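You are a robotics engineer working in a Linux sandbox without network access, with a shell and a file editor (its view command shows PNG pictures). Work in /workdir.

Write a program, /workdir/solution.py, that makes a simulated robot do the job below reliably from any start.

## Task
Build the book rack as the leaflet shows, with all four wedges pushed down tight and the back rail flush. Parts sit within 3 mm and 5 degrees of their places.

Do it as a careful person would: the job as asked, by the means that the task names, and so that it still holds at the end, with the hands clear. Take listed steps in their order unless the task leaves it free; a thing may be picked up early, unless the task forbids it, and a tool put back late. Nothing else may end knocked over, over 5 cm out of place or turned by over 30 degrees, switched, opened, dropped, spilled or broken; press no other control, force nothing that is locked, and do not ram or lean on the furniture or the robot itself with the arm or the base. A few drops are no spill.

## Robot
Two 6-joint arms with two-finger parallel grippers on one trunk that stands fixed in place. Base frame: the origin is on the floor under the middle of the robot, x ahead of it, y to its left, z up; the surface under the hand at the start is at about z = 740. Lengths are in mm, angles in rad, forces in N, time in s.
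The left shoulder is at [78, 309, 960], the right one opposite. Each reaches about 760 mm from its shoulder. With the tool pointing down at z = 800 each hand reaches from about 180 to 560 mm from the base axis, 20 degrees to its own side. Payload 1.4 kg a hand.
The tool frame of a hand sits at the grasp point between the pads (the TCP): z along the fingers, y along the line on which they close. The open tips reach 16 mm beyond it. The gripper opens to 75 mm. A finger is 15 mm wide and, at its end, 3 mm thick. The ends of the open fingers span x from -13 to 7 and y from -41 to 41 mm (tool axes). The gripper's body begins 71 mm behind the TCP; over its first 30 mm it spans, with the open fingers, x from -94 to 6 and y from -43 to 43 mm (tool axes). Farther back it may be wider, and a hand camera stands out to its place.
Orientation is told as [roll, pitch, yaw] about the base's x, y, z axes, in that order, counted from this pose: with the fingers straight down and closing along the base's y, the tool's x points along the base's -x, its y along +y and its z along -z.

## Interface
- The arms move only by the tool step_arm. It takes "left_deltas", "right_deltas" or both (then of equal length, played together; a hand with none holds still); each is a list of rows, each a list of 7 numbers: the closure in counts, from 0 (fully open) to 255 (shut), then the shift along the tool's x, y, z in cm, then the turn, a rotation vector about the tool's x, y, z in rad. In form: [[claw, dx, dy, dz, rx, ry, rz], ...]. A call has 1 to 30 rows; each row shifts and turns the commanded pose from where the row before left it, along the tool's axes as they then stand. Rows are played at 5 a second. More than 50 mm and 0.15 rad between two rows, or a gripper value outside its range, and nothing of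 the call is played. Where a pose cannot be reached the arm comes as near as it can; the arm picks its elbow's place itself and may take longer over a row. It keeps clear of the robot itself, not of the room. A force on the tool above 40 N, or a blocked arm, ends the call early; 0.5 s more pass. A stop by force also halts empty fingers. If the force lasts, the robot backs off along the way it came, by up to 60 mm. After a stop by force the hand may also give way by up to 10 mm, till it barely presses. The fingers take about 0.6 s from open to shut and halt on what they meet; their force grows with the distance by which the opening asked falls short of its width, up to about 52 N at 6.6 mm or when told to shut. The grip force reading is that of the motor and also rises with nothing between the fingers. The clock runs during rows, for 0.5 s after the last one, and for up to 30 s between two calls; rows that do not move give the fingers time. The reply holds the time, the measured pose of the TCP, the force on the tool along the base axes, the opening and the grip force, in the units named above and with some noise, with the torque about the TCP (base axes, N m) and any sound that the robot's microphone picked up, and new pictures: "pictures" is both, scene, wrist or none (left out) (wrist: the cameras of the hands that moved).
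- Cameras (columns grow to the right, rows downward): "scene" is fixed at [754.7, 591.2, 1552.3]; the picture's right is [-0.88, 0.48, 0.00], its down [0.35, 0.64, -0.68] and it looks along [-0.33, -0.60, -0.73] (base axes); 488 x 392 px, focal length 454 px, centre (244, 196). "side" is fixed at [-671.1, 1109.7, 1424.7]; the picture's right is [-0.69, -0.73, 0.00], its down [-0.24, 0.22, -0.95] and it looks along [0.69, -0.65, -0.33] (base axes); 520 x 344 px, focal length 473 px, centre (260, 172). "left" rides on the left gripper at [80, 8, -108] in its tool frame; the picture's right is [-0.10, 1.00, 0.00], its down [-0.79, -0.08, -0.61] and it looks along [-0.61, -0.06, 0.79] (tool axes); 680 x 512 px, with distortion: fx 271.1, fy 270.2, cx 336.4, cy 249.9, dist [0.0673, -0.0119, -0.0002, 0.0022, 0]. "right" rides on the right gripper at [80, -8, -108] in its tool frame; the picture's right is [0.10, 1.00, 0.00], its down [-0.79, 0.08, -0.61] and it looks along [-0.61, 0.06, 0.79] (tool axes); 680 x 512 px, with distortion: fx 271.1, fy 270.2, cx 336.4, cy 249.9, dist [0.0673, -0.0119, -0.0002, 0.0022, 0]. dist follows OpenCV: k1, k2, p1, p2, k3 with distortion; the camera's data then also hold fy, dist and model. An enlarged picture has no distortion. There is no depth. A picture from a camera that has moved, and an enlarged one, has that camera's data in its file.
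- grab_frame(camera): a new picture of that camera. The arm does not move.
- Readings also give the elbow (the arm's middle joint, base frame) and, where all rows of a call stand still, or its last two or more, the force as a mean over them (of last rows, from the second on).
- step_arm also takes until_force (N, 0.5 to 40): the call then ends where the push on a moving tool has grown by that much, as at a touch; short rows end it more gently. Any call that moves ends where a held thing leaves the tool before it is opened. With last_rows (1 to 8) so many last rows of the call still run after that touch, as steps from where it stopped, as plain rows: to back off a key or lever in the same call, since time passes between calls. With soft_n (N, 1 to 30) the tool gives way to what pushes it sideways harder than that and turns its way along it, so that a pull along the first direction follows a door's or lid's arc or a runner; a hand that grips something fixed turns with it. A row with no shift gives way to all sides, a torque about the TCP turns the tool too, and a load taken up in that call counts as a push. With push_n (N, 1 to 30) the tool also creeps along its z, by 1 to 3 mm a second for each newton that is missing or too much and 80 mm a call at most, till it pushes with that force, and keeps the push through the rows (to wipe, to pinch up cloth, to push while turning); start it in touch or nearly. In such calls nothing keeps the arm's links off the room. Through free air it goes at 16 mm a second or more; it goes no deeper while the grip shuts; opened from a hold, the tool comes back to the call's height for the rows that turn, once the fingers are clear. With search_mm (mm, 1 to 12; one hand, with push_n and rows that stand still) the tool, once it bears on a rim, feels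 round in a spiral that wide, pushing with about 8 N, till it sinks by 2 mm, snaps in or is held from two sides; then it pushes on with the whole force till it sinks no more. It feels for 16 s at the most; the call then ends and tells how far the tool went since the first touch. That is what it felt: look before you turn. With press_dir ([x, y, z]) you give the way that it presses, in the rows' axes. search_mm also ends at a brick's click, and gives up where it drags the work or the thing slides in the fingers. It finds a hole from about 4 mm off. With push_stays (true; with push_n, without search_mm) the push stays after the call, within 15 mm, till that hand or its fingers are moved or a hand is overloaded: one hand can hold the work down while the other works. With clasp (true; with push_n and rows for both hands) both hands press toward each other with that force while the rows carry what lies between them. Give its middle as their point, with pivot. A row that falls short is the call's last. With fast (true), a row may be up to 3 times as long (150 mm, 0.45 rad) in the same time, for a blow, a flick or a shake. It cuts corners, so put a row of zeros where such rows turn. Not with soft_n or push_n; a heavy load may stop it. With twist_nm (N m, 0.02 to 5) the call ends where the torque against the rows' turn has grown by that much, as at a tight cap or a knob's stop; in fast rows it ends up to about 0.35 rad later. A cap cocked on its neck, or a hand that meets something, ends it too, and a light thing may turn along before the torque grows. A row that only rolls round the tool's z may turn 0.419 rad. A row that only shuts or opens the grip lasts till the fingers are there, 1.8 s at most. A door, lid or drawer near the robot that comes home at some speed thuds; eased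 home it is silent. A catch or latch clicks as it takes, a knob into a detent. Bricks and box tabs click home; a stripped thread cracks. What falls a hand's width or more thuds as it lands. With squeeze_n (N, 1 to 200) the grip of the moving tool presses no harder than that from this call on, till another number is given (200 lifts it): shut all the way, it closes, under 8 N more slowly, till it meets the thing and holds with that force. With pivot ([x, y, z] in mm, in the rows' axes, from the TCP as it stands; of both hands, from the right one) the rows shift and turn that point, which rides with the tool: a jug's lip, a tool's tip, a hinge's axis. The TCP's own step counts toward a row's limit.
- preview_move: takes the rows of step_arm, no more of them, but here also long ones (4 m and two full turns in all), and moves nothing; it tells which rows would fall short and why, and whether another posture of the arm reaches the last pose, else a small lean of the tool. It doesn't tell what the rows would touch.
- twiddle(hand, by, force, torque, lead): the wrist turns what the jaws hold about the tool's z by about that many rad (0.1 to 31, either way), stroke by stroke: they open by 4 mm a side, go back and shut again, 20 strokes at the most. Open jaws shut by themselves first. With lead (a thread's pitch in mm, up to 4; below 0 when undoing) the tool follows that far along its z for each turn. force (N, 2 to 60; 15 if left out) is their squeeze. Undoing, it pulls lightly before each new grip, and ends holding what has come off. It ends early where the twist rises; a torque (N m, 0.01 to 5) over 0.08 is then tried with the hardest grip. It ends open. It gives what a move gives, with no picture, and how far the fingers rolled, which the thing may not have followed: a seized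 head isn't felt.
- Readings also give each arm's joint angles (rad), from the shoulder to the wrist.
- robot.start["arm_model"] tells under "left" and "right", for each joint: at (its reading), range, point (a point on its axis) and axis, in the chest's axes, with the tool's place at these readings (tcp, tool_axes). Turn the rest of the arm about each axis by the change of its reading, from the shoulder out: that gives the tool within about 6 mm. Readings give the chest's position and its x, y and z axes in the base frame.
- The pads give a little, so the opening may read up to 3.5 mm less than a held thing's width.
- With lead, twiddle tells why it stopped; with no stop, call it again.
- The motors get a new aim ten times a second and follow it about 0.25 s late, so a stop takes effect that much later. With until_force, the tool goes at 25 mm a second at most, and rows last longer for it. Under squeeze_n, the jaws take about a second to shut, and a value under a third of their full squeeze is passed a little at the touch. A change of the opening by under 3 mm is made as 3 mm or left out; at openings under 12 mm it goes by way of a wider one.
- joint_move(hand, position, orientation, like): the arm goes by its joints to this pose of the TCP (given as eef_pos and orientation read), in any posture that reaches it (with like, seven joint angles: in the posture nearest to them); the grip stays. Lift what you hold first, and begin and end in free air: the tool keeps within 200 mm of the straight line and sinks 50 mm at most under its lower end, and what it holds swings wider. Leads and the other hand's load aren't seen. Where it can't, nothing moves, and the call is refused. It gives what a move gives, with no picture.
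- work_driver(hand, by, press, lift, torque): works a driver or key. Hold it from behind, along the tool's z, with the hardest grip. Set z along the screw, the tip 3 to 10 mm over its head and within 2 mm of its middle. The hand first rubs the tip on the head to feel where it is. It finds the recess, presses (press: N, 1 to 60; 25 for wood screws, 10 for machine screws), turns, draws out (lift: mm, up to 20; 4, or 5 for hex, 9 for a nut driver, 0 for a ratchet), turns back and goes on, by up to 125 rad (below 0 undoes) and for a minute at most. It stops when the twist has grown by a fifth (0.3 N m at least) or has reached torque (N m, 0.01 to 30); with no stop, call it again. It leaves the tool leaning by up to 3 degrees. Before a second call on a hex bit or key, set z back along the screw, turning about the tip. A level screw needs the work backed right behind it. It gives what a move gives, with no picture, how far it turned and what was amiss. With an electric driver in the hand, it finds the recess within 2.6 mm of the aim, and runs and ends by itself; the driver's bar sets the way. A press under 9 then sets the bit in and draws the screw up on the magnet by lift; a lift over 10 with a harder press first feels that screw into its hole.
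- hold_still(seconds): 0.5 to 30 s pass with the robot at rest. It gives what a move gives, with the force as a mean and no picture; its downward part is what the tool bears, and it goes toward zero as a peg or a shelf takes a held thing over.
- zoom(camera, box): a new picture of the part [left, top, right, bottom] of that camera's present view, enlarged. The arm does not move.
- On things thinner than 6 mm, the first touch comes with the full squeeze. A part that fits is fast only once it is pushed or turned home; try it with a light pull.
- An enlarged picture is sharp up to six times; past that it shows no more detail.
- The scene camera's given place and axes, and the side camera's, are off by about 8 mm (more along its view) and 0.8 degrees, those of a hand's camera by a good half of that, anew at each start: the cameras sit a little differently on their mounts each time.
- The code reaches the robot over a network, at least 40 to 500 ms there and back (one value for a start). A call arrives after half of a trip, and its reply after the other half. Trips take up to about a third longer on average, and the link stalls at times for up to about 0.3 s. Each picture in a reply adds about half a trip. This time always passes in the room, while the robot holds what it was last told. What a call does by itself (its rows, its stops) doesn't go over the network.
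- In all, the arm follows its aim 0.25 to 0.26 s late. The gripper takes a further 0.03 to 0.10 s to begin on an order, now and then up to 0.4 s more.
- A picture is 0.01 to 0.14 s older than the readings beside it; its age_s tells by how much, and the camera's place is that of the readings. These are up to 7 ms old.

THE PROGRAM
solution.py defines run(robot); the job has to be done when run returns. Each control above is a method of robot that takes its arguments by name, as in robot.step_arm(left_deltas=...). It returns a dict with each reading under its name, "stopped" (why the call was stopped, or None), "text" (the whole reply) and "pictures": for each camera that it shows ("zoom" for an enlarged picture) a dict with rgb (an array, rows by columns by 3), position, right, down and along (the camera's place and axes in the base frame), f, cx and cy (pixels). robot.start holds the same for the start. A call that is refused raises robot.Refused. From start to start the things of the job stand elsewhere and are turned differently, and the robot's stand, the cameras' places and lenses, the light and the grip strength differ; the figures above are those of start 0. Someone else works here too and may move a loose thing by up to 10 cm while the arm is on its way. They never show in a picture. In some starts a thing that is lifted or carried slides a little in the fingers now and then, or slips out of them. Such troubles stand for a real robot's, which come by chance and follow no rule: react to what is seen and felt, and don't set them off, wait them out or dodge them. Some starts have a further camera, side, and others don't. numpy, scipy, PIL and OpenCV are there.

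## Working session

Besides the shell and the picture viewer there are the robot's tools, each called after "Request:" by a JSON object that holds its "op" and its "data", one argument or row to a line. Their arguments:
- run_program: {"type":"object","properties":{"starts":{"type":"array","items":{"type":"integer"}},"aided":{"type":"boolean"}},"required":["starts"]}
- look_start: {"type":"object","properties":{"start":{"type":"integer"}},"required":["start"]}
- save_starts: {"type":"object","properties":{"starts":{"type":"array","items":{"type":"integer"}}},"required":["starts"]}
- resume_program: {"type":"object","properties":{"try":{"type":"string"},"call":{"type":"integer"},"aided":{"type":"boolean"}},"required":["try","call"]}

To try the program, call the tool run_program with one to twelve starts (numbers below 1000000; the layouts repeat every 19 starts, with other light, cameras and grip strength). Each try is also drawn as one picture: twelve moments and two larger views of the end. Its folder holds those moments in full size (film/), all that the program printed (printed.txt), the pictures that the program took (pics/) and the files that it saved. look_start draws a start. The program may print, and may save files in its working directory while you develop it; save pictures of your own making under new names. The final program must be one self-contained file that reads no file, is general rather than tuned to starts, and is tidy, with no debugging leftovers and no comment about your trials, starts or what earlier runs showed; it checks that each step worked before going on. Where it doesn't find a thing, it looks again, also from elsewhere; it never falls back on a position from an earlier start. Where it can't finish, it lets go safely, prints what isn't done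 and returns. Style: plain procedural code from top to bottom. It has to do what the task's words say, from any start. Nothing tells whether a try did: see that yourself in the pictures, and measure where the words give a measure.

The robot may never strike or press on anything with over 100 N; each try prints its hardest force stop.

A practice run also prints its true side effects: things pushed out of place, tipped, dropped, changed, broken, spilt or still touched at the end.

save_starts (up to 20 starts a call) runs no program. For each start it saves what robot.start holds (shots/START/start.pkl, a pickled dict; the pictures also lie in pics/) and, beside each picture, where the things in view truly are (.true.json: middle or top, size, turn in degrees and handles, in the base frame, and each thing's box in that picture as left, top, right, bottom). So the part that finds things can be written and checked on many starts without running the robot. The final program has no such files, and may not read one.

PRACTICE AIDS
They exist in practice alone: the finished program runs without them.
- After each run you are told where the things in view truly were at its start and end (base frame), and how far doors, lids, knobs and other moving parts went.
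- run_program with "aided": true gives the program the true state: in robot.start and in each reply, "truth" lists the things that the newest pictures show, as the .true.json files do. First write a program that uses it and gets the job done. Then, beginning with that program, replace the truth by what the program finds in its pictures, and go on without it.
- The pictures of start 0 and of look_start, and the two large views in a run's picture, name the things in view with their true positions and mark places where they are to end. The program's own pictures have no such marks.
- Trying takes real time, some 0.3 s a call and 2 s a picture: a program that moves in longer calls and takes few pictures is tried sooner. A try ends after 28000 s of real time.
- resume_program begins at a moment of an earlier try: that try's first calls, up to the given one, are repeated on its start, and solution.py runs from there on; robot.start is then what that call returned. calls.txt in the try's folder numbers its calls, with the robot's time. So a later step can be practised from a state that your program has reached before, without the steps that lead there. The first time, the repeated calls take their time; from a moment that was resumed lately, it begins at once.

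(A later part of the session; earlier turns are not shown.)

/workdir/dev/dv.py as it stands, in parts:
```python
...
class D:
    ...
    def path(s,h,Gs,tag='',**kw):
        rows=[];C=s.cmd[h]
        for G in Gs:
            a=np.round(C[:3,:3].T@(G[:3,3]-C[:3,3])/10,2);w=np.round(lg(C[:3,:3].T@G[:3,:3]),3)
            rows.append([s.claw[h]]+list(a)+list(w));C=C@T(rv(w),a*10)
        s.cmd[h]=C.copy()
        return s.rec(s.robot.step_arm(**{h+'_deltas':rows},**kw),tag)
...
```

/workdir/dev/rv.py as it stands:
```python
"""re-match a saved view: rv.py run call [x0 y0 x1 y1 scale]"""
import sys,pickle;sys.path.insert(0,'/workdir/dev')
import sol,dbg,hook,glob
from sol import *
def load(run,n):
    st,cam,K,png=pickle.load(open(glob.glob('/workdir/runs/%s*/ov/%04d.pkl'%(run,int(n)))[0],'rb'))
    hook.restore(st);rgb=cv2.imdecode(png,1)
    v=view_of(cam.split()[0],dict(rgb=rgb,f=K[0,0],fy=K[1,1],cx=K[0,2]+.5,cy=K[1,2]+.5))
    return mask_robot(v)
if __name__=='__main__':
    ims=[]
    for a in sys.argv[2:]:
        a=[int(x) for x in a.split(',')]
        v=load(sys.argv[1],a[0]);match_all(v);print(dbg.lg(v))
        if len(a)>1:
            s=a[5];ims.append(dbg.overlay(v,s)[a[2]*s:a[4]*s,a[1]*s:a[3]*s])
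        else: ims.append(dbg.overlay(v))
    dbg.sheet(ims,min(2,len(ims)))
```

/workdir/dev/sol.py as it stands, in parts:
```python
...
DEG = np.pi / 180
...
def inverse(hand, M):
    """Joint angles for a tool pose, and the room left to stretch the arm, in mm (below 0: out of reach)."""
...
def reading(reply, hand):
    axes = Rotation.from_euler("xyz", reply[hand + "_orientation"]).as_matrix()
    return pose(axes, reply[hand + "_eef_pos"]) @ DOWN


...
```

Request:
{"op": "run_program", "data": {
  "starts": [154,155,156,157,158,159,160,161,162,163,164,165]
}}

```text
start 154: the program ran to its end; ended at 1083 s after 478 calls; force stops 0; side effects: none; picture: runs/041_start154/film.png
truly, at the start (base frame, mm): maple shelf middle [560.0, 56.0, 759.0], turned -81.0 degrees; walnut end board middle [565.0, 305.0, 806.0], turned -90.0 degrees; walnut end board middle [565.0, -265.0, 806.0], turned -90.0 degrees; cherry wedge middle [390.0, 310.0, 782.0], turned -90.0 degrees; cherry wedge middle [390.0, 260.0, 782.0], turned -90.0 degrees; cherry wedge middle [390.0, 210.0, 782.0], turned -90.0 degrees; cherry wedge middle [390.0, 160.0, 782.0], turned -90.0 degrees; cherry divider middle [565.0, -335.0, 793.0], turned -90.0 degrees; notched back rail middle [412.0, -241.0, 754.0], turned -104.0 degrees; cherry cap middle [420.0, 540.0, 749.0], turned -90.0 degrees; cherry cap middle [475.0, 540.0, 749.0], turned -90.0 degrees; notched strip middle [420.0, 650.0, 748.0], turned -90.0 degrees; cherry cap middle [530.0, 540.0, 749.0], turned -90.0 degrees; notched strip middle [475.0, 650.0, 748.0], turned -90.0 degrees; grooved post middle [420.0, 780.0, 826.0], turned -180.0 degrees; notched strip middle [530.0, 650.0, 748.0], turned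 -90.0 degrees
truly, at the end (base frame, mm): maple shelf middle [405.0, -60.0, 759.0], turned -88.0 degrees; walnut end board middle [402.0, 57.0, 800.0], turned -88.0 degrees; walnut end board middle [408.0, -178.0, 800.0], turned -88.0 degrees; cherry wedge middle [440.0, -192.0, 783.0], turned -89.0 degrees; cherry wedge middle [376.0, -193.0, 784.0], turned 92.0 degrees; cherry wedge middle [433.0, 73.0, 783.0], turned -88.0 degrees; cherry wedge middle [369.0, 71.0, 784.0], turned -89.0 degrees; cherry divider middle [405.0, -60.0, 814.0], turned -88.0 degrees; notched back rail middle [453.0, -59.0, 846.0], turned -88.0 degrees; cherry cap middle [420.0, 540.0, 749.0], turned -90.0 degrees; notched strip middle [420.0, 650.0, 748.0], turned -90.0 degrees; grooved post middle [420.0, 780.0, 826.0], turned -180.0 degrees; cherry cap middle [475.0, 540.0, 749.0], turned -90.0 degrees; notched strip middle [475.0, 650.0, 748.0], turned -90.0 degrees
Trouble: the right hand has met something
The book rack is built.
calls 478 pics 112 t 1083.4 real 1511

start 155: the program ran to its end; ended at 1091 s after 473 calls; force stops 0; side effects: none; picture: runs/041_start155/film.png
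truly, at the start (base frame, mm): maple shelf middle [521.0, 83.0, 759.0], turned 96.0 degrees; walnut end board middle [565.0, 405.0, 806.0], turned -90.0 degrees; walnut end board middle [565.0, -165.0, 806.0], turned -90.0 degrees; cherry wedge middle [390.0, 410.0, 782.0], turned -90.0 degrees; cherry wedge middle [390.0, 360.0, 782.0], turned -90.0 degrees; cherry wedge middle [390.0, 310.0, 782.0], turned -90.0 degrees; cherry wedge middle [390.0, 260.0, 782.0], turned -90.0 degrees; cherry divider middle [565.0, -235.0, 793.0], turned -90.0 degrees; notched back rail middle [378.0, -49.0, 754.0], turned 73.0 degrees
truly, at the end (base frame, mm): maple shelf middle [400.0, 30.0, 759.0], turned 90.0 degrees; walnut end board middle [400.0, 147.0, 800.0], turned -90.0 degrees; walnut end board middle [400.0, -88.0, 800.0], turned -90.0 degrees; cherry wedge middle [432.0, -102.0, 784.0], turned -90.0 degrees; cherry wedge middle [368.0, -102.0, 784.0], turned 90.0 degrees; cherry wedge middle [432.0, 162.0, 783.0], turned -90.0 degrees; cherry wedge middle [368.0, 162.0, 784.0], turned -90.0 degrees; cherry divider middle [400.0, 30.0, 814.0], turned -90.0 degrees; notched back rail middle [448.0, 30.0, 846.0], turned 90.0 degrees; cherry cap middle [420.0, 640.0, 749.0], turned -90.0 degrees; notched strip middle [420.0, 750.0, 748.0], turned -90.0 degrees
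The book rack is built.
calls 473 pics 116 t 1090.9 real 1513

start 156: the program ran to its end; ended at 941 s after 442 calls; force stops 0; side effects: none; picture: runs/041_start156/film.png
truly, at the start (base frame, mm): maple shelf middle [474.0, -95.0, 759.0], turned -99.0 degrees; walnut end board middle [515.0, 255.0, 806.0], turned -90.0 degrees; walnut end board middle [515.0, -315.0, 806.0], turned -90.0 degrees; cherry wedge middle [340.0, 260.0, 782.0], turned -90.0 degrees; cherry wedge middle [340.0, 210.0, 782.0], turned -90.0 degrees; cherry wedge middle [340.0, 160.0, 782.0], turned -90.0 degrees; cherry wedge middle [340.0, 110.0, 782.0], turned -90.0 degrees; cherry divider middle [515.0, -385.0, 793.0], turned -90.0 degrees; notched back rail middle [600.0, -39.0, 754.0], turned 92.0 degrees; cherry cap middle [370.0, 490.0, 749.0], turned -90.0 degrees; cherry cap middle [425.0, 490.0, 749.0], turned -90.0 degrees; notched strip middle [370.0, 600.0, 748.0], turned -90.0 degrees; cherry cap middle [480.0, 490.0, 749.0], turned -90.0 degrees; notched strip middle [425.0, 600.0, 748.0], turned -90.0 degrees; grooved post middle [370.0, 730.0, 826.0], turned 180.0 degrees; notched strip middle [480.0, 600.0, 748.0], turned -90.0 degrees
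truly, at the end (base frame, mm): maple shelf middle [351.0, -123.0, 759.0], turned -91.0 degrees; walnut end board middle [353.0, -6.0, 800.0], turned -91.0 degrees; walnut end board middle [348.0, -240.0, 800.0], turned -91.0 degrees; cherry wedge middle [380.0, -256.0, 784.0], turned 89.0 degrees; cherry wedge middle [316.0, -255.0, 784.0], turned -91.0 degrees; cherry wedge middle [386.0, 9.0, 784.0], turned -91.0 degrees; cherry wedge middle [322.0, 10.0, 783.0], turned -91.0 degrees; cherry divider middle [351.0, -123.0, 814.0], turned -91.0 degrees; notched back rail middle [399.0, -124.0, 846.0], turned 89.0 degrees; grooved post middle [370.0, 730.0, 826.0], turned 180.0 degrees; notched strip middle [370.0, 600.0, 748.0], turned -90.0 degrees; cherry cap middle [370.0, 490.0, 749.0], turned -90.0 degrees; grooved post middle [435.0, 730.0, 826.0], turned 90.0 degrees; notched strip middle [425.0, 600.0, 748.0], turned -90.0 degrees; cherry cap middle [425.0, 490.0, 749.0], turned -90.0 degrees; notched strip middle [480.0, 600.0, 748.0], turned -90.0 degrees
The book rack is built.
calls 442 pics 105 t 940.6 real 1306

start 157: the program ran to its end; ended at 1084 s after 450 calls; force stops 0; side effects: none; picture: runs/041_start157/film.png
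truly, at the start (base frame, mm): maple shelf middle [525.0, 115.0, 759.0], turned 72.0 degrees; walnut end board middle [565.0, 305.0, 806.0], turned -90.0 degrees; walnut end board middle [565.0, -265.0, 806.0], turned -90.0 degrees; cherry wedge middle [390.0, 310.0, 782.0], turned -90.0 degrees; cherry wedge middle [390.0, 260.0, 782.0], turned -90.0 degrees; cherry wedge middle [390.0, 210.0, 782.0], turned -90.0 degrees; cherry wedge middle [390.0, 160.0, 782.0], turned -90.0 degrees; cherry divider middle [565.0, -335.0, 793.0], turned -90.0 degrees; notched back rail middle [393.0, -200.0, 754.0], turned 57.0 degrees; cherry cap middle [420.0, 540.0, 749.0], turned -90.0 degrees; cherry cap middle [475.0, 540.0, 749.0], turned -90.0 degrees; cherry cap middle [530.0, 540.0, 749.0], turned -90.0 degrees
truly, at the end (base frame, mm): maple shelf middle [397.0, -69.0, 759.0], turned 90.0 degrees; walnut end board middle [397.0, 48.0, 800.0], turned -90.0 degrees; walnut end board middle [398.0, -187.0, 800.0], turned -90.0 degrees; cherry wedge middle [431.0, -201.0, 783.0], turned -90.0 degrees; cherry wedge middle [366.0, -202.0, 784.0], turned 90.0 degrees; cherry wedge middle [428.0, 63.0, 783.0], turned -89.0 degrees; cherry wedge middle [364.0, 63.0, 784.0], turned -90.0 degrees; cherry divider middle [398.0, -69.0, 814.0], turned -90.0 degrees; notched back rail middle [445.0, -69.0, 846.0], turned 90.0 degrees; cherry cap middle [420.0, 540.0, 749.0], turned -90.0 degrees; notched strip middle [420.0, 650.0, 748.0], turned -90.0 degrees; grooved post middle [420.0, 780.0, 826.0], turned 180.0 degrees; cherry cap middle [475.0, 540.0, 749.0], turned -90.0 degrees; notched strip middle [475.0, 650.0, 748.0], turned -90.0 degrees
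The book rack is built.
calls 450 pics 112 t 1084.1 real 1504

start 158: the program ran to its end; ended at 1138 s after 473 calls; force stops 0; side effects: none; picture: runs/041_start158/film.png
truly, at the start (base frame, mm): maple shelf middle [558.0, 60.0, 759.0], turned 62.0 degrees; walnut end board middle [565.0, 305.0, 806.0], turned -90.0 degrees; walnut end board middle [565.0, -265.0, 806.0], turned -90.0 degrees; cherry wedge middle [390.0, 310.0, 782.0], turned -90.0 degrees; cherry wedge middle [390.0, 260.0, 782.0], turned -90.0 degrees; cherry wedge middle [390.0, 210.0, 782.0], turned -90.0 degrees; cherry wedge middle [390.0, 160.0, 782.0], turned -90.0 degrees; cherry divider middle [565.0, -335.0, 793.0], turned -90.0 degrees; notched back rail middle [394.0, -255.0, 754.0], turned -60.0 degrees
truly, at the end (base frame, mm): maple shelf middle [397.0, -69.0, 759.0], turned 89.0 degrees; walnut end board middle [399.0, 49.0, 800.0], turned -91.0 degrees; walnut end board middle [396.0, -186.0, 800.0], turned -91.0 degrees; cherry wedge middle [427.0, -201.0, 783.0], turned 89.0 degrees; cherry wedge middle [363.0, -200.0, 784.0], turned 89.0 degrees; cherry wedge middle [431.0, 63.0, 784.0], turned -91.0 degrees; cherry wedge middle [367.0, 64.0, 784.0], turned -91.0 degrees; cherry divider middle [398.0, -68.0, 814.0], turned -91.0 degrees; notched back rail middle [446.0, -69.0, 846.0], turned 89.0 degrees; cherry cap middle [420.0, 540.0, 749.0], turned -90.0 degrees; notched strip middle [420.0, 650.0, 748.0], turned -90.0 degrees; grooved post middle [420.0, 780.0, 826.0], turned -180.0 degrees; cherry cap middle [475.0, 540.0, 749.0], turned -90.0 degrees; notched strip middle [475.0, 650.0, 748.0], turned -90.0 degrees
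Trouble: the shelf is not where it was
The book rack is built.
calls 473 pics 117 t 1138.2 real 1515

start 159: the program ran to its end; ended at 1065 s after 472 calls; force stops 0; side effects: none; picture: runs/041_start159/film.png
truly, at the start (base frame, mm): maple shelf middle [532.0, 233.0, 759.0], turned 109.0 degrees; walnut end board middle [515.0, 455.0, 806.0], turned -90.0 degrees; walnut end board middle [515.0, -115.0, 806.0], turned -90.0 degrees; cherry wedge middle [340.0, 460.0, 782.0], turned -90.0 degrees; cherry wedge middle [340.0, 410.0, 782.0], turned -90.0 degrees; cherry wedge middle [340.0, 360.0, 782.0], turned -90.0 degrees; cherry wedge middle [340.0, 310.0, 782.0], turned -90.0 degrees; cherry divider middle [515.0, -185.0, 793.0], turned -90.0 degrees; notched back rail middle [339.0, -31.0, 754.0], turned 110.0 degrees
truly, at the end (base frame, mm): maple shelf middle [350.0, 82.0, 759.0], turned 89.0 degrees; walnut end board middle [353.0, 199.0, 800.0], turned -91.0 degrees; walnut end board middle [348.0, -36.0, 800.0], turned -91.0 degrees; cherry wedge middle [378.0, -51.0, 784.0], turned -91.0 degrees; cherry wedge middle [314.0, -50.0, 784.0], turned 89.0 degrees; cherry wedge middle [385.0, 213.0, 784.0], turned 89.0 degrees; cherry wedge middle [321.0, 215.0, 784.0], turned -91.0 degrees; cherry divider middle [350.0, 82.0, 814.0], turned -91.0 degrees; notched back rail middle [398.0, 81.0, 846.0], turned 89.0 degrees; cherry cap middle [370.0, 690.0, 749.0], turned -90.0 degrees; cherry cap middle [425.0, 690.0, 749.0], turned -90.0 degrees; notched strip middle [370.0, 800.0, 748.0], turned -90.0 degrees
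The book rack is built.
calls 472 pics 121 t 1064.6 real 1497

start 160: the program ran to its end; ended at 941 s after 434 calls; force stops 0; side effects: none; picture: runs/041_start160/film.png
truly, at the start (base frame, mm): maple shelf middle [538.0, -49.0, 759.0], turned -88.0 degrees; walnut end board middle [565.0, 255.0, 806.0], turned -90.0 degrees; walnut end board middle [565.0, -315.0, 806.0], turned -90.0 degrees; cherry wedge middle [390.0, 260.0, 782.0], turned -90.0 degrees; cherry wedge middle [390.0, 210.0, 782.0], turned -90.0 degrees; cherry wedge middle [390.0, 160.0, 782.0], turned -90.0 degrees; cherry wedge middle [390.0, 110.0, 782.0], turned -90.0 degrees; cherry divider middle [565.0, -385.0, 793.0], turned -90.0 degrees; notched back rail middle [353.0, -102.0, 754.0], turned -114.0 degrees
truly, at the end (base frame, mm): maple shelf middle [404.0, -121.0, 759.0], turned -89.0 degrees; walnut end board middle [402.0, -3.0, 800.0], turned -89.0 degrees; walnut end board middle [406.0, -238.0, 800.0], turned -89.0 degrees; cherry wedge middle [438.0, -252.0, 783.0], turned 91.0 degrees; cherry wedge middle [374.0, -253.0, 783.0], turned -89.0 degrees; cherry wedge middle [433.0, 12.0, 783.0], turned -89.0 degrees; cherry wedge middle [369.0, 11.0, 783.0], turned -89.0 degrees; cherry divider middle [404.0, -120.0, 814.0], turned -89.0 degrees; notched back rail middle [452.0, -120.0, 846.0], turned -89.0 degrees; grooved post middle [420.0, 730.0, 826.0], turned -180.0 degrees; notched strip middle [420.0, 600.0, 748.0], turned -90.0 degrees; cherry cap middle [420.0, 490.0, 749.0], turned -90.0 degrees; notched strip middle [475.0, 600.0, 748.0], turned -90.0 degrees; grooved post middle [485.0, 730.0, 826.0], turned 90.0 degrees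; cherry cap middle [475.0, 490.0, 749.0], turned -90.0 degrees
The book rack is built.
calls 434 pics 106 t 940.6 real 1302

start 161: the program ran to its end; ended at 1660 s after 763 calls; force stops 0; side effects: none; picture: runs/041_start161/film.png
truly, at the start (base frame, mm): maple shelf middle [565.0, 182.0, 759.0], turned 134.0 degrees; walnut end board middle [565.0, 355.0, 806.0], turned -90.0 degrees; walnut end board middle [565.0, -215.0, 806.0], turned -90.0 degrees; cherry wedge middle [390.0, 360.0, 782.0], turned -90.0 degrees; cherry wedge middle [390.0, 310.0, 782.0], turned -90.0 degrees; cherry wedge middle [390.0, 260.0, 782.0], turned -90.0 degrees; cherry wedge middle [390.0, 210.0, 782.0], turned -90.0 degrees; cherry divider middle [565.0, -285.0, 793.0], turned -90.0 degrees; notched back rail middle [404.0, -173.0, 754.0], turned 78.0 degrees
truly, at the end (base frame, mm): maple shelf middle [401.0, -22.0, 759.0], turned 90.0 degrees; walnut end board middle [401.0, 95.0, 800.0], turned -90.0 degrees; walnut end board middle [401.0, -140.0, 800.0], turned -90.0 degrees; cherry wedge middle [433.0, -155.0, 784.0], turned -90.0 degrees; cherry wedge middle [369.0, -155.0, 784.0], turned 90.0 degrees; cherry wedge middle [432.0, 110.0, 784.0], turned -90.0 degrees; cherry wedge middle [368.0, 110.0, 784.0], turned -90.0 degrees; cherry divider middle [401.0, -23.0, 814.0], turned -90.0 degrees; notched back rail middle [449.0, -23.0, 846.0], turned 90.0 degrees; cherry cap middle [420.0, 590.0, 749.0], turned -90.0 degrees; notched strip middle [420.0, 700.0, 748.0], turned -90.0 degrees; grooved post middle [420.0, 830.0, 826.0], turned 180.0 degrees; cherry cap middle [475.0, 590.0, 749.0], turned -90.0 degrees
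Trouble: the wedge 1 does not go in
Trouble: the wedge 1 does not go in
The book rack is built.
calls 763 pics 179 t 1659.9 real 2327

start 162: the program ran to its end; ended at 1410 s after 646 calls; force stops 0; side effects: none; picture: runs/041_start162/film.png
truly, at the start (base frame, mm): maple shelf middle [563.0, -43.0, 759.0], turned -55.0 degrees; walnut end board middle [565.0, 305.0, 806.0], turned -90.0 degrees; walnut end board middle [565.0, -265.0, 806.0], turned -90.0 degrees; cherry wedge middle [390.0, 310.0, 782.0], turned -90.0 degrees; cherry wedge middle [390.0, 260.0, 782.0], turned -90.0 degrees; cherry wedge middle [390.0, 210.0, 782.0], turned -90.0 degrees; cherry wedge middle [390.0, 160.0, 782.0], turned -90.0 degrees; cherry divider middle [565.0, -335.0, 793.0], turned -90.0 degrees; notched back rail middle [357.0, -125.0, 754.0], turned -102.0 degrees
truly, at the end (base frame, mm): maple shelf middle [400.0, -72.0, 759.0], turned -90.0 degrees; walnut end board middle [400.0, 45.0, 800.0], turned -90.0 degrees; walnut end board middle [401.0, -190.0, 800.0], turned -90.0 degrees; cherry wedge middle [433.0, -204.0, 784.0], turned -90.0 degrees; cherry wedge middle [368.0, -205.0, 784.0], turned 90.0 degrees; cherry wedge middle [432.0, 60.0, 784.0], turned -90.0 degrees; cherry wedge middle [368.0, 60.0, 784.0], turned -90.0 degrees; cherry divider middle [400.0, -72.0, 814.0], turned -90.0 degrees; notched back rail middle [449.0, -72.0, 846.0], turned -90.0 degrees; cherry cap middle [420.0, 540.0, 749.0], turned -90.0 degrees; notched strip middle [420.0, 650.0, 748.0], turned -90.0 degrees; grooved post middle [420.0, 780.0, 826.0], turned 180.0 degrees; cherry cap middle [475.0, 540.0, 749.0], turned -90.0 degrees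; notched strip middle [475.0, 650.0, 748.0], turned -90.0 degrees
Trouble: the rail does not go in
The book rack is built.
calls 646 pics 180 t 1409.8 real 2017

start 163: the program ran to its end; ended at 1303 s after 490 calls; force stops 0; side effects: none; picture: runs/041_start163/film.png
truly, at the start (base frame, mm): maple shelf middle [508.0, 88.0, 759.0], turned -101.0 degrees; walnut end board middle [515.0, 355.0, 806.0], turned -90.0 degrees; walnut end board middle [515.0, -215.0, 806.0], turned -90.0 degrees; cherry wedge middle [340.0, 360.0, 782.0], turned -90.0 degrees; cherry wedge middle [340.0, 310.0, 782.0], turned -90.0 degrees; cherry wedge middle [340.0, 260.0, 782.0], turned -90.0 degrees; cherry wedge middle [340.0, 210.0, 782.0], turned -90.0 degrees; cherry divider middle [515.0, -285.0, 793.0], turned -90.0 degrees; notched back rail middle [364.0, 11.0, 754.0], turned 86.0 degrees; cherry cap middle [370.0, 590.0, 749.0], turned -90.0 degrees; cherry cap middle [425.0, 590.0, 749.0], turned -90.0 degrees
truly, at the end (base frame, mm): maple shelf middle [347.0, -26.0, 759.0], turned -90.0 degrees; walnut end board middle [346.0, 92.0, 800.0], turned -90.0 degrees; walnut end board middle [348.0, -143.0, 800.0], turned -90.0 degrees; cherry wedge middle [380.0, -158.0, 784.0], turned -90.0 degrees; cherry wedge middle [316.0, -158.0, 783.0], turned 91.0 degrees; cherry wedge middle [377.0, 107.0, 784.0], turned -90.0 degrees; cherry wedge middle [314.0, 107.0, 784.0], turned -90.0 degrees; cherry divider middle [347.0, -26.0, 814.0], turned -90.0 degrees; notched back rail middle [395.0, -25.0, 846.0], turned 90.0 degrees; cherry cap middle [370.0, 590.0, 749.0], turned -90.0 degrees; notched strip middle [370.0, 700.0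, 748.0], turned -90.0 degrees; cherry cap middle [425.0, 590.0, 749.0], turned -90.0 degrees; grooved post middle [370.0, 830.0, 826.0], turned 180.0 degrees; notched strip middle [425.0, 700.0, 748.0], turned -90.0 degrees; cherry cap middle [480.0, 590.0, 749.0], turned -90.0 degrees; grooved post middle [435.0, 830.0, 826.0], turned 90.0 degrees
Trouble: the shelf is not where it was
The book rack is built.
calls 490 pics 118 t 1303.0 real 1656

start 164: the program ran to its end; ended at 980 s after 448 calls; force stops 0; side effects: none; picture: runs/041_start164/film.png
truly, at the start (base frame, mm): maple shelf middle [598.0, 53.0, 759.0], turned -113.0 degrees; walnut end board middle [565.0, 305.0, 806.0], turned -90.0 degrees; walnut end board middle [565.0, -265.0, 806.0], turned -90.0 degrees; cherry wedge middle [390.0, 310.0, 782.0], turned -90.0 degrees; cherry wedge middle [390.0, 260.0, 782.0], turned -90.0 degrees; cherry wedge middle [390.0, 210.0, 782.0], turned -90.0 degrees; cherry wedge middle [390.0, 160.0, 782.0], turned -90.0 degrees; cherry divider middle [565.0, -335.0, 793.0], turned -90.0 degrees; notched back rail middle [446.0, -80.0, 754.0], turned -89.0 degrees
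truly, at the end (base frame, mm): maple shelf middle [398.0, -69.0, 759.0], turned -90.0 degrees; walnut end board middle [397.0, 48.0, 800.0], turned -90.0 degrees; walnut end board middle [400.0, -187.0, 800.0], turned -90.0 degrees; cherry wedge middle [431.0, -201.0, 784.0], turned -90.0 degrees; cherry wedge middle [367.0, -202.0, 784.0], turned 90.0 degrees; cherry wedge middle [429.0, 63.0, 783.0], turned -89.0 degrees; cherry wedge middle [365.0, 63.0, 783.0], turned -90.0 degrees; cherry divider middle [399.0, -69.0, 814.0], turned -89.0 degrees; notched back rail middle [446.0, -69.0, 846.0], turned -89.0 degrees; cherry cap middle [420.0, 540.0, 749.0], turned -90.0 degrees; notched strip middle [420.0, 650.0, 748.0], turned -90.0 degrees; grooved post middle [420.0, 780.0, 826.0], turned 180.0 degrees
The book rack is built.
calls 448 pics 108 t 979.9 real 1349

start 165: the program ran to its end; ended at 999 s after 453 calls; force stops 0; side effects: none; picture: runs/041_start165/film.png
truly, at the start (base frame, mm): maple shelf middle [497.0, 34.0, 759.0], turned -88.0 degrees; walnut end board middle [515.0, 305.0, 806.0], turned -90.0 degrees; walnut end board middle [515.0, -265.0, 806.0], turned -90.0 degrees; cherry wedge middle [340.0, 310.0, 782.0], turned -90.0 degrees; cherry wedge middle [340.0, 260.0, 782.0], turned -90.0 degrees; cherry wedge middle [340.0, 210.0, 782.0], turned -90.0 degrees; cherry wedge middle [340.0, 160.0, 782.0], turned -90.0 degrees; cherry divider middle [515.0, -335.0, 793.0], turned -90.0 degrees; notched back rail middle [348.0, -238.0, 754.0], turned 113.0 degrees
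truly, at the end (base frame, mm): maple shelf middle [347.0, -68.0, 759.0], turned -90.0 degrees; walnut end board middle [346.0, 49.0, 800.0], turned -90.0 degrees; walnut end board middle [348.0, -186.0, 800.0], turned -90.0 degrees; cherry wedge middle [379.0, -200.0, 784.0], turned -90.0 degrees; cherry wedge middle [315.0, -201.0, 784.0], turned -90.0 degrees; cherry wedge middle [378.0, 64.0, 783.0], turned -90.0 degrees; cherry wedge middle [314.0, 64.0, 784.0], turned -90.0 degrees; cherry divider middle [347.0, -68.0, 814.0], turned -90.0 degrees; notched back rail middle [395.0, -68.0, 846.0], turned -90.0 degrees; cherry cap middle [370.0, 540.0, 749.0], turned -90.0 degrees; notched strip middle [370.0, 650.0, 748.0], turned -90.0 degrees; grooved post middle [370.0, 780.0, 826.0], turned -180.0 degrees; cherry cap middle [425.0, 540.0, 749.0], turned -90.0 degrees; notched strip middle [425.0, 650.0, 748.0], turned -90.0 degrees; grooved post middle [435.0, 780.0, 826.0], turned 90.0 degrees
The book rack is built.
calls 453 pics 111 t 999.0 real 1399
```

```bash
cd /workdir; python3 dev/sum.py 041 | cut -c1-700; grep -a -B12 'TROUBLE' runs/041_start154/dev.txt | cut -c1-190
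```

```text
041_start154 drag lb148 rb152 s-0.9 <173 the right hand has met something> s-0.8 w1-miss(-3,-1,-0)@333 sq(117.4,117.6) flush1.4
041_start155 drag lb153 rb-grasp[-2.77, 0.27, -3.73] rb148 s-0.2 s0.1 w3-miss(4,-2,-2)@241 w2-miss(-3,1,0)@289 sq(117.5,117.8) flush1.0
041_start156 drag lb145 rb151 s-0.4 w1-miss(-3,1,0)@297 sq(117.2,117.8) flush1.6
041_start157 drag lb150 rb154 s-0.9 s-0.8 sq(117.5,117.5) flush1.1
041_start158 <45 the shelf is not where it was> drag lb146 rb156 s-0.5 s-0.4 sq(117.7,117.7) flush1.1
041_start159 drag lb161 lb156 rb157 s-0.3 s0.2 s0.1 sq(117.6,117.6) gate6 flush0.8
041_start160 s-grasp[-0.71, 1.02, -3.11] drag lb150 rb150 s-0.9 w3-grasp[-4.78, -1.8, -3.7] w2-miss(-3,0,0)@253 sq(117.4,117.7) flush1.3
041_start161 drag lb156 rb155 s0.4 s0.3 w2-miss(-3,0,0)@281 w2-miss(-4,0,0)@297 w2-miss(-4,0,0)@310 w1-grasp[2.5, -4.67, 2.52] w1-miss(-3,0,0)@365 w1-miss(-4,1,0)@386 w1-miss(-3,1,0)@403 w1-miss(-6,0,0)@424 w1-miss(-3,0,0)@445 <445 the wedge 1 does not go in> w1-miss(-5,1,0)@476 w1-miss(-4,1,0)@489 w1-miss(-3,0,0)@500 w1-miss(-5,0,0)@521 w1-miss(-3,1,0)@542 <542 the wedge 1 does not go in> w1-miss(-4,0,0)@572 w1-miss(-3,1,0)@593 w1-miss(-3,1,0)@610 sq(117.5,117.9) flush1.3
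041_start162 drag lb143 rb159 rb155 s-0.5 s-0.6 w1-miss(-2,-0,-0)@335 sq(117.5,117.5) gate11 gate7 gate7 gate8 gate8 <548 the rail does not go in> gate9 flush1.4
041_start163 drag lb150 rb155 s-0.8 s-0.1 <241 the shelf is not where it was> w2-miss(-3,-0,-0)@300 w2-miss(-3,-1,-0)@312 sq(117.5,117.6) flush1.6
041_start164 drag lb152 rb156 s-0.6 s-0.7 w3-grasp[-0.37, 0.47, -3.06] sq(117.3,117.5) flush0.1
041_start165 drag lb151 rb159 rb150 s-0.3 w3-grasp[-3.45, 0.07, -3.4] w1-miss(-2,-1,-0)@303 sq(117.5,117.7) flush0.9
151 348 see left camera shelf:357/6/0.84/1 shelf:357/13/0.84/1 rightB:126/0/0.90/1 rail:25/0/1.00/2 stands:11/0/0.97/0 leftB:63/1/1.00/0 w4:64/0/1.00/0
153 350 see left camera shelf:338/4/0.96/4 rightB:122/0/0.89/1 rail:14/0/1.00/0 stands:11/0/1.00/0 leftB:59/1/1.00/1 w4:64/0/1.00/0
153 350 stood [-0.41  3.07 -0.87  0.47 -0.22 -0.08]
157 356 see left camera shelf:293/6/0.82/1 shelf:293/13/0.80/1 rightB:107/0/0.95/1 stands:44/0/1.00/0 leftB:73/1/0.98/0 rail:42/0/1.00/1 w4:79/5/1.00/0
159 366 grip wedge 4 0.0 right 0
162 373 see right camera shelf:180/4/0.70/3 shelf:180/8/0.67/3 shelf:180/28/0.72/6 rightB:129/0/0.90/2 leftB:88/1/0.97/0 rail:59/0/1.00/7 stands:31/0/1.00/1 divider:12/0/0.88/0 w4:53/0/0.99/
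163 378 settle right [ 0.05  0.    0.44 -0.34 -0.38 -0.05] [2.92 0.39]
164 380 settle right [ 0.1   0.26 -0.04 -0.1  -0.08  0.09] [2.06 0.09]
165 383 settle right [-0.17 -0.11 -0.06 -0.15 -0.24 -0.41] [1.03 0.31]
166 383 see right camera shelf:260/5/0.89/3 rightB:113/0/0.94/1 leftB:108/1/0.76/1 rail:32/0/1.00/1 stands:17/0/1.00/0 w4:56/0/1.00/0
167 386 grasp error [-0.2  -0.37  0.03  0.1  -0.19  0.28]
168 388 closed 9.1 [-0.25 -0.26 -0.04 -0.01 -0.19  0.28]
173 412 TROUBLE the right hand has met something
```

```bash
cd /workdir; grep -a -v ' see ' runs/041_start161/dev.txt | awk '$1>=345 && $1<=404' | cut -c1-150; ls runs/041_start161/ov | grep jpg | awk -F. '$1>350 && $1<390' | tr '\n' ' '
```

```text
346 770 settle left [ 0.06  0.01 -0.59  0.34  0.45 -0.22] [3.03 0.61]
347 772 settle left [ 0.01  0.06 -0.6   0.41  0.02 -0.04] [2.82 0.16]
348 775 settle left [-0.07  0.23 -0.83  0.2   0.05 -0.24] [4.67 0.55]
350 779 grasp error [ 2.5  -4.67  2.52  0.83  0.02 -0.87]
351 780 closed 9.0 [ 2.32 -0.34  2.69 -0.01  0.01 -0.09]
356 790 settle left [ 0.   -0.41 -0.12 -0.43 -0.29  0.47] [4.74 0.75]
357 793 settle left [-0.06 -0.05 -0.37  0.01 -0.03 -0.21] [3.24 0.57]
358 795 settle left [-0.1   0.1  -0.22  0.21 -0.05 -0.25] [0.91 0.13]
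359 795 hover [-0.27  0.38  0.34  0.36  0.06  0.08]
365 806 in [-2.69  0.32  0.25 -1.2   1.41  1.84]
369 814 settle left [ 0.09 -0.25 -0.51 -0.15  0.2   0.37] [4.99 0.68]
370 817 settle left [ 0.05  0.4  -0.53  0.29 -0.22 -0.31] [1.71 0.35]
371 820 settle left [ 0.02 -0.01 -0.46  0.02  0.08  0.04] [3.22 0.43]
372 820 hover [-2.49  1.37 -1.48 -0.1   0.46  0.22]
373 824 settle left [-0.03 -0.18 -0.72  0.14 -0.06 -0.11] [5.88 0.84]
374 826 settle left [-0.27  0.17 -0.5   0.11 -0.   -0.1 ] [3.4  0.35]
375 829 settle left [ 0.15 -0.22 -0.22 -0.12  0.12  0.44] [2.74 0.3 ]
376 829 hover [-1.12  1.62 -1.73 -0.08  0.25  0.03]
377 833 settle left [ 0.06 -0.19 -0.42 -0.22 -0.02  0.22] [4.49 0.66]
378 836 settle left [ 0.    0.15 -0.52  0.44 -0.01 -0.14] [1.73 0.09]
379 839 settle left [-0.09  0.02 -0.45 -0.03 -0.12 -0.02] [3.49 0.48]
380 839 hover [-3.1   0.7  -1.6   0.08  0.42  0.15]
386 849 in [-4.47  0.58  0.4  -1.4   1.41  1.72]
390 858 settle left [-0.07  0.03 -0.62  0.25  0.1  -0.27] [3.8  0.56]
391 860 settle left [-0.03  0.18 -0.51  0.16 -0.04 -0.07] [2.48 0.23]
392 863 settle left [ 0.15 -0.08 -0.35 -0.08  0.21  0.24] [2.71 0.39]
393 863 hover [-1.98  1.7  -1.36 -0.3   0.35  0.18]
394 867 settle left [ 0.04  0.14 -0.38  0.17 -0.19 -0.28] [1.86 0.38]
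395 870 settle left [ 0.02 -0.13 -0.48  0.13  0.06 -0.04] [3.73 0.52]
396 873 settle left [-0.05 -0.23 -0.25  0.08 -0.06  0.24] [2.95 0.32]
397 873 hover [-1.74  0.29 -2.37  0.01  0.32 -0.3 ]
403 883 in [-3.18  0.78  0.32 -0.92  1.    0.98]
0355.jpg 0359.jpg 0365.jpg 0368.jpg 0372.jpg 0376.jpg 0380.jpg 0386.jpg 0389.jpg 
```

```bash
cd /workdir; python3 dev/rv.py 041_start161 359,180,100,520,460,2 365,180,100,520,460,2 >/dev/null
```

```text
(no output)
```

View /workdir/pics/m.png

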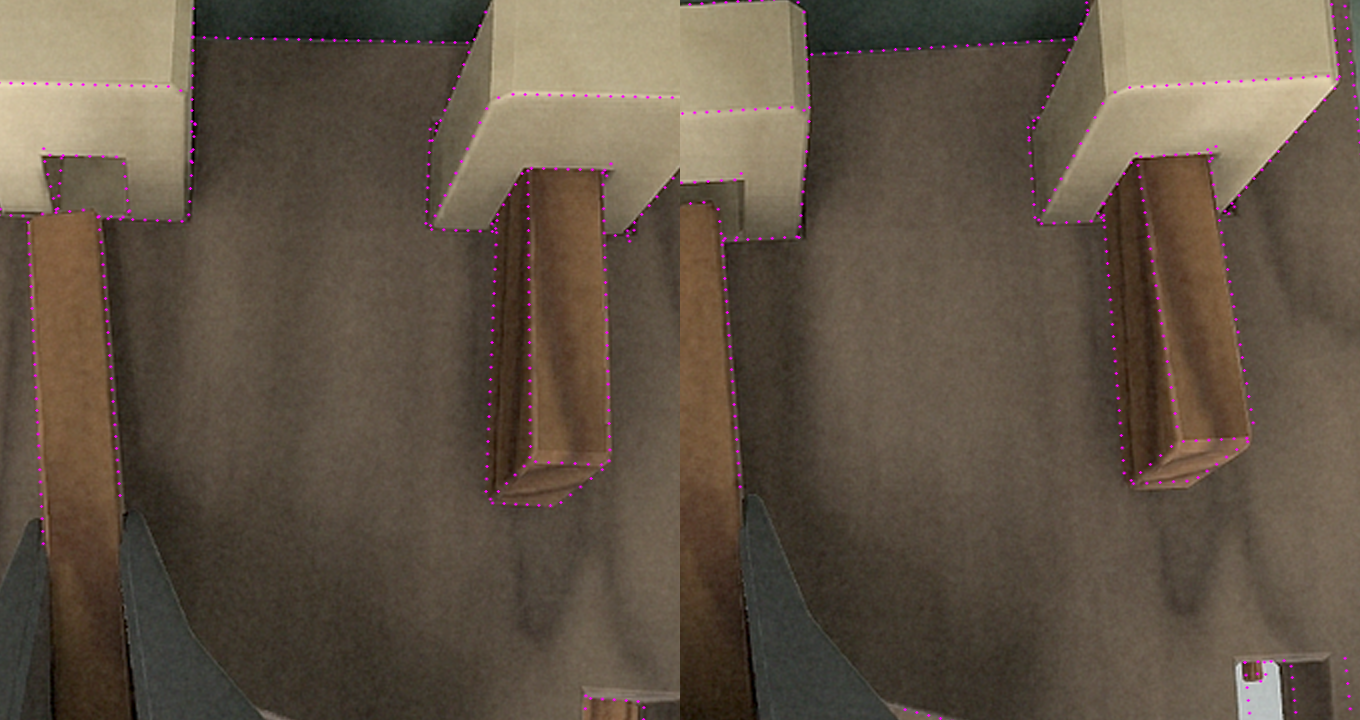

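```bash
cd /workdir; cat > /tmp/a.py <<'E'
import sys,pickle;sys.path.insert(0,'/workdir/dev')
import numpy as np;np.set_printoptions(precision=1,suppress=True,linewidth=200)
import sol
from sol import *
L=pickle.load(open('/workdir/runs/041_start154/log.pkl','rb'))
for i,l in enumerate(L):
    if 168<=l[0]<=176 and l[1]=='step_arm':
        a=l[3];q=inverse('right',reading(a,'right'))[0];print(l[0],len(l[2].get('right_deltas',[])),a['t'],a['right_eef_pos'],q/DEG,(l[4]['right']['aim']-q)/DEG,a['right_ft_force'])
E
python3 /tmp/a.py; grep -a -v ' see \| settle ' runs/041_start162/dev.txt | awk '/notches after/{p=1} p' | cut -c1-130 | head -60
```

```text
168 3 387.9 [389.7, -20.8, 844.4] [ 49.4  38.6  86.   55.  128.2  96.3] [-0.   0.  -0.1  0.1 -0.2 -0.3] [-3.6, -4.1, 0.3]
169 1 388.7 [389.9, -20.4, 844.5] [ 49.4  38.8  85.7  55.3 128.3  96.4] [-0.1 -0.2  0.3 -0.2 -0.1 -0.1] [-1.9, -4.6, 0.8]
170 9 391.2 [390.4, -20.5, 879.6] [ 49.4  37.   80.5  62.9 128.3  96.4] [ 0.  -0.8  0.2  0.  -0.  -0. ] [2.2, 3.6, -0.8]
171 30 403.0 [402.8, -109.3, 1007.5] [28.  28.5 61.6 79.9 92.6 20.1] [ -30.1   -9.6   50.4  -40.8  -51.6 -111.8] [8.7, 6.8, 4.0]
172 30 409.6 [437.6, -217.2, 934.9] [ -2.3  16.9 101.6  52.8  40.6 -91.4] [  0.1   2.   10.4 -13.7   0.4  -0.2] [-0.3, 0.3, 2.5]
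173 6 411.5 [441.0, -208.9, 922.6] [ -3.7  16.2 109.7  40.9  33.1 -91.4] [ 1.5  2.7  2.3 -1.8  7.9 -0.2] [0.6, -7.9, 14.0]
174 0 412.3 [441.5, -208.9, 922.7] [ -3.7  16.  109.9  40.4  33.1 -91.2] [ 1.5  2.9  2.1 -1.3  7.8 -0.5] [-0.3, -7.7, 14.2]
175 0 413.8 [442.3, -208.7, 922.9] [ -3.6  16.1 109.8  40.4  33.1 -91.3] [ 1.5  2.8  2.3 -1.3  7.9 -0.3] [1.1, -8.2, 13.4]
176 2 414.8 [442.6, -208.8, 926.0] [ -3.8  16.  109.4  41.   32.5 -91.7] [ 0.2  0.1  0.4 -0.6  0.6  0.3] [-1.7, -1.2, 3.1]
435 969 notches after 117.47 117.53 [np.float64(3.9), np.float64(4.2), np.float64(4.5), np.float64(4.2)]
438 981 grip rail 0.84 right 0
445 996 grasp error [-0.06  0.76 -0.83  0.02  0.31  0.  ]
446 998 closed 11.6 [-0.25  1.15 -0.75  0.02  0.31  0.  ]
460 1031 hover [-2.   -0.86 -5.76 -0.34  0.56  0.04]
465 1042 hover [-3.3  -2.12 -2.16  0.06  0.78 -0.03]
470 1052 hover [-1.33 -2.38 -2.61 -0.11  0.61 -0.15]
473 1056 gate [-2.07  2.85  6.21  1.92  0.78 -0.02] 11.14
480 1066 hover [ 0.04 -0.99 -0.73  0.17  0.1  -0.07]
483 1070 gate [-4.3  -1.56  6.1  -0.08  0.59 -0.2 ] 7.1
491 1083 hover [ 0.86 -1.61  0.02  0.13  0.01  0.07]
496 1094 hover [-1.88 -1.53 -1.86 -0.25  0.33 -0.21]
501 1104 hover [-2.27 -1.97 -6.19 -0.1   0.77 -0.26]
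504 1108 gate [-4.43 -1.69  6.27 -0.13  0.74 -0.25] 7.43
513 1123 hover [-1.77 -1.39 -2.29  0.17  0.4  -0.3 ]
518 1134 hover [-2.52 -2.27 -3.09 -0.22  0.53  0.08]
523 1144 hover [-0.71 -1.91 -0.63  0.1   0.15 -0.01]
526 1148 gate [-4.24 -2.34  6.68 -0.05  0.52 -0.08] 7.53
535 1164 hover [-3.43 -2.18 -4.34 -0.06  0.65  0.07]
540 1174 hover [-2.59 -3.01 -2.7  -0.12  0.4  -0.04]
545 1184 hover [ 0.26 -1.4  -0.32  0.09  0.1   0.05]
548 1188 gate [-3.7  -1.85  6.48 -0.19  0.72 -0.57] 7.8
548 1188 TROUBLE the rail does not go in
548 1188 CHECKPOINT trouble real 1674
571 1252 grip rail 0.84 right 0
579 1270 grasp error [ 2.27  0.39 -1.71 -0.05  0.56  0.25]
580 1271 closed 11.6 [ 1.82  0.   -1.72  0.13  0.44  0.14]
594 1304 hover [-1.16 -1.73 -3.54 -0.22  0.26  0.04]
599 1315 hover [-2.54 -2.42 -3.27 -0.43  0.51  0.  ]
604 1326 hover [-2.26 -2.45 -2.75 -0.52  0.59 -0.29]
607 1330 gate [-3.06 -2.38  0.83 -3.17  1.   -0.5 ] 9.23
615 1343 hover [ 1.13 -2.6  -1.24 -0.09  0.02 -0.03]
620 1354 hover [-1.27 -2.2  -3.26 -0.3   0.39  0.08]
625 1364 hover [-2.39 -1.98 -2.86 -0.22  0.23  0.22]
628 1368 gate [-1.78  0.11 -6.12  0.22  0.49  0.25] -5.04
634 1380 in [ -0.97   0.01 -12.48   0.13   0.28   0.26]
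636 1386 bear 10 [-1.2, -0.5, 9.5]
643 1394 rail [49.23  0.2  92.67  0.23 -2.09  0.28] 1.43
646 1410 CHECKPOINT fit the back rail real 2017
```

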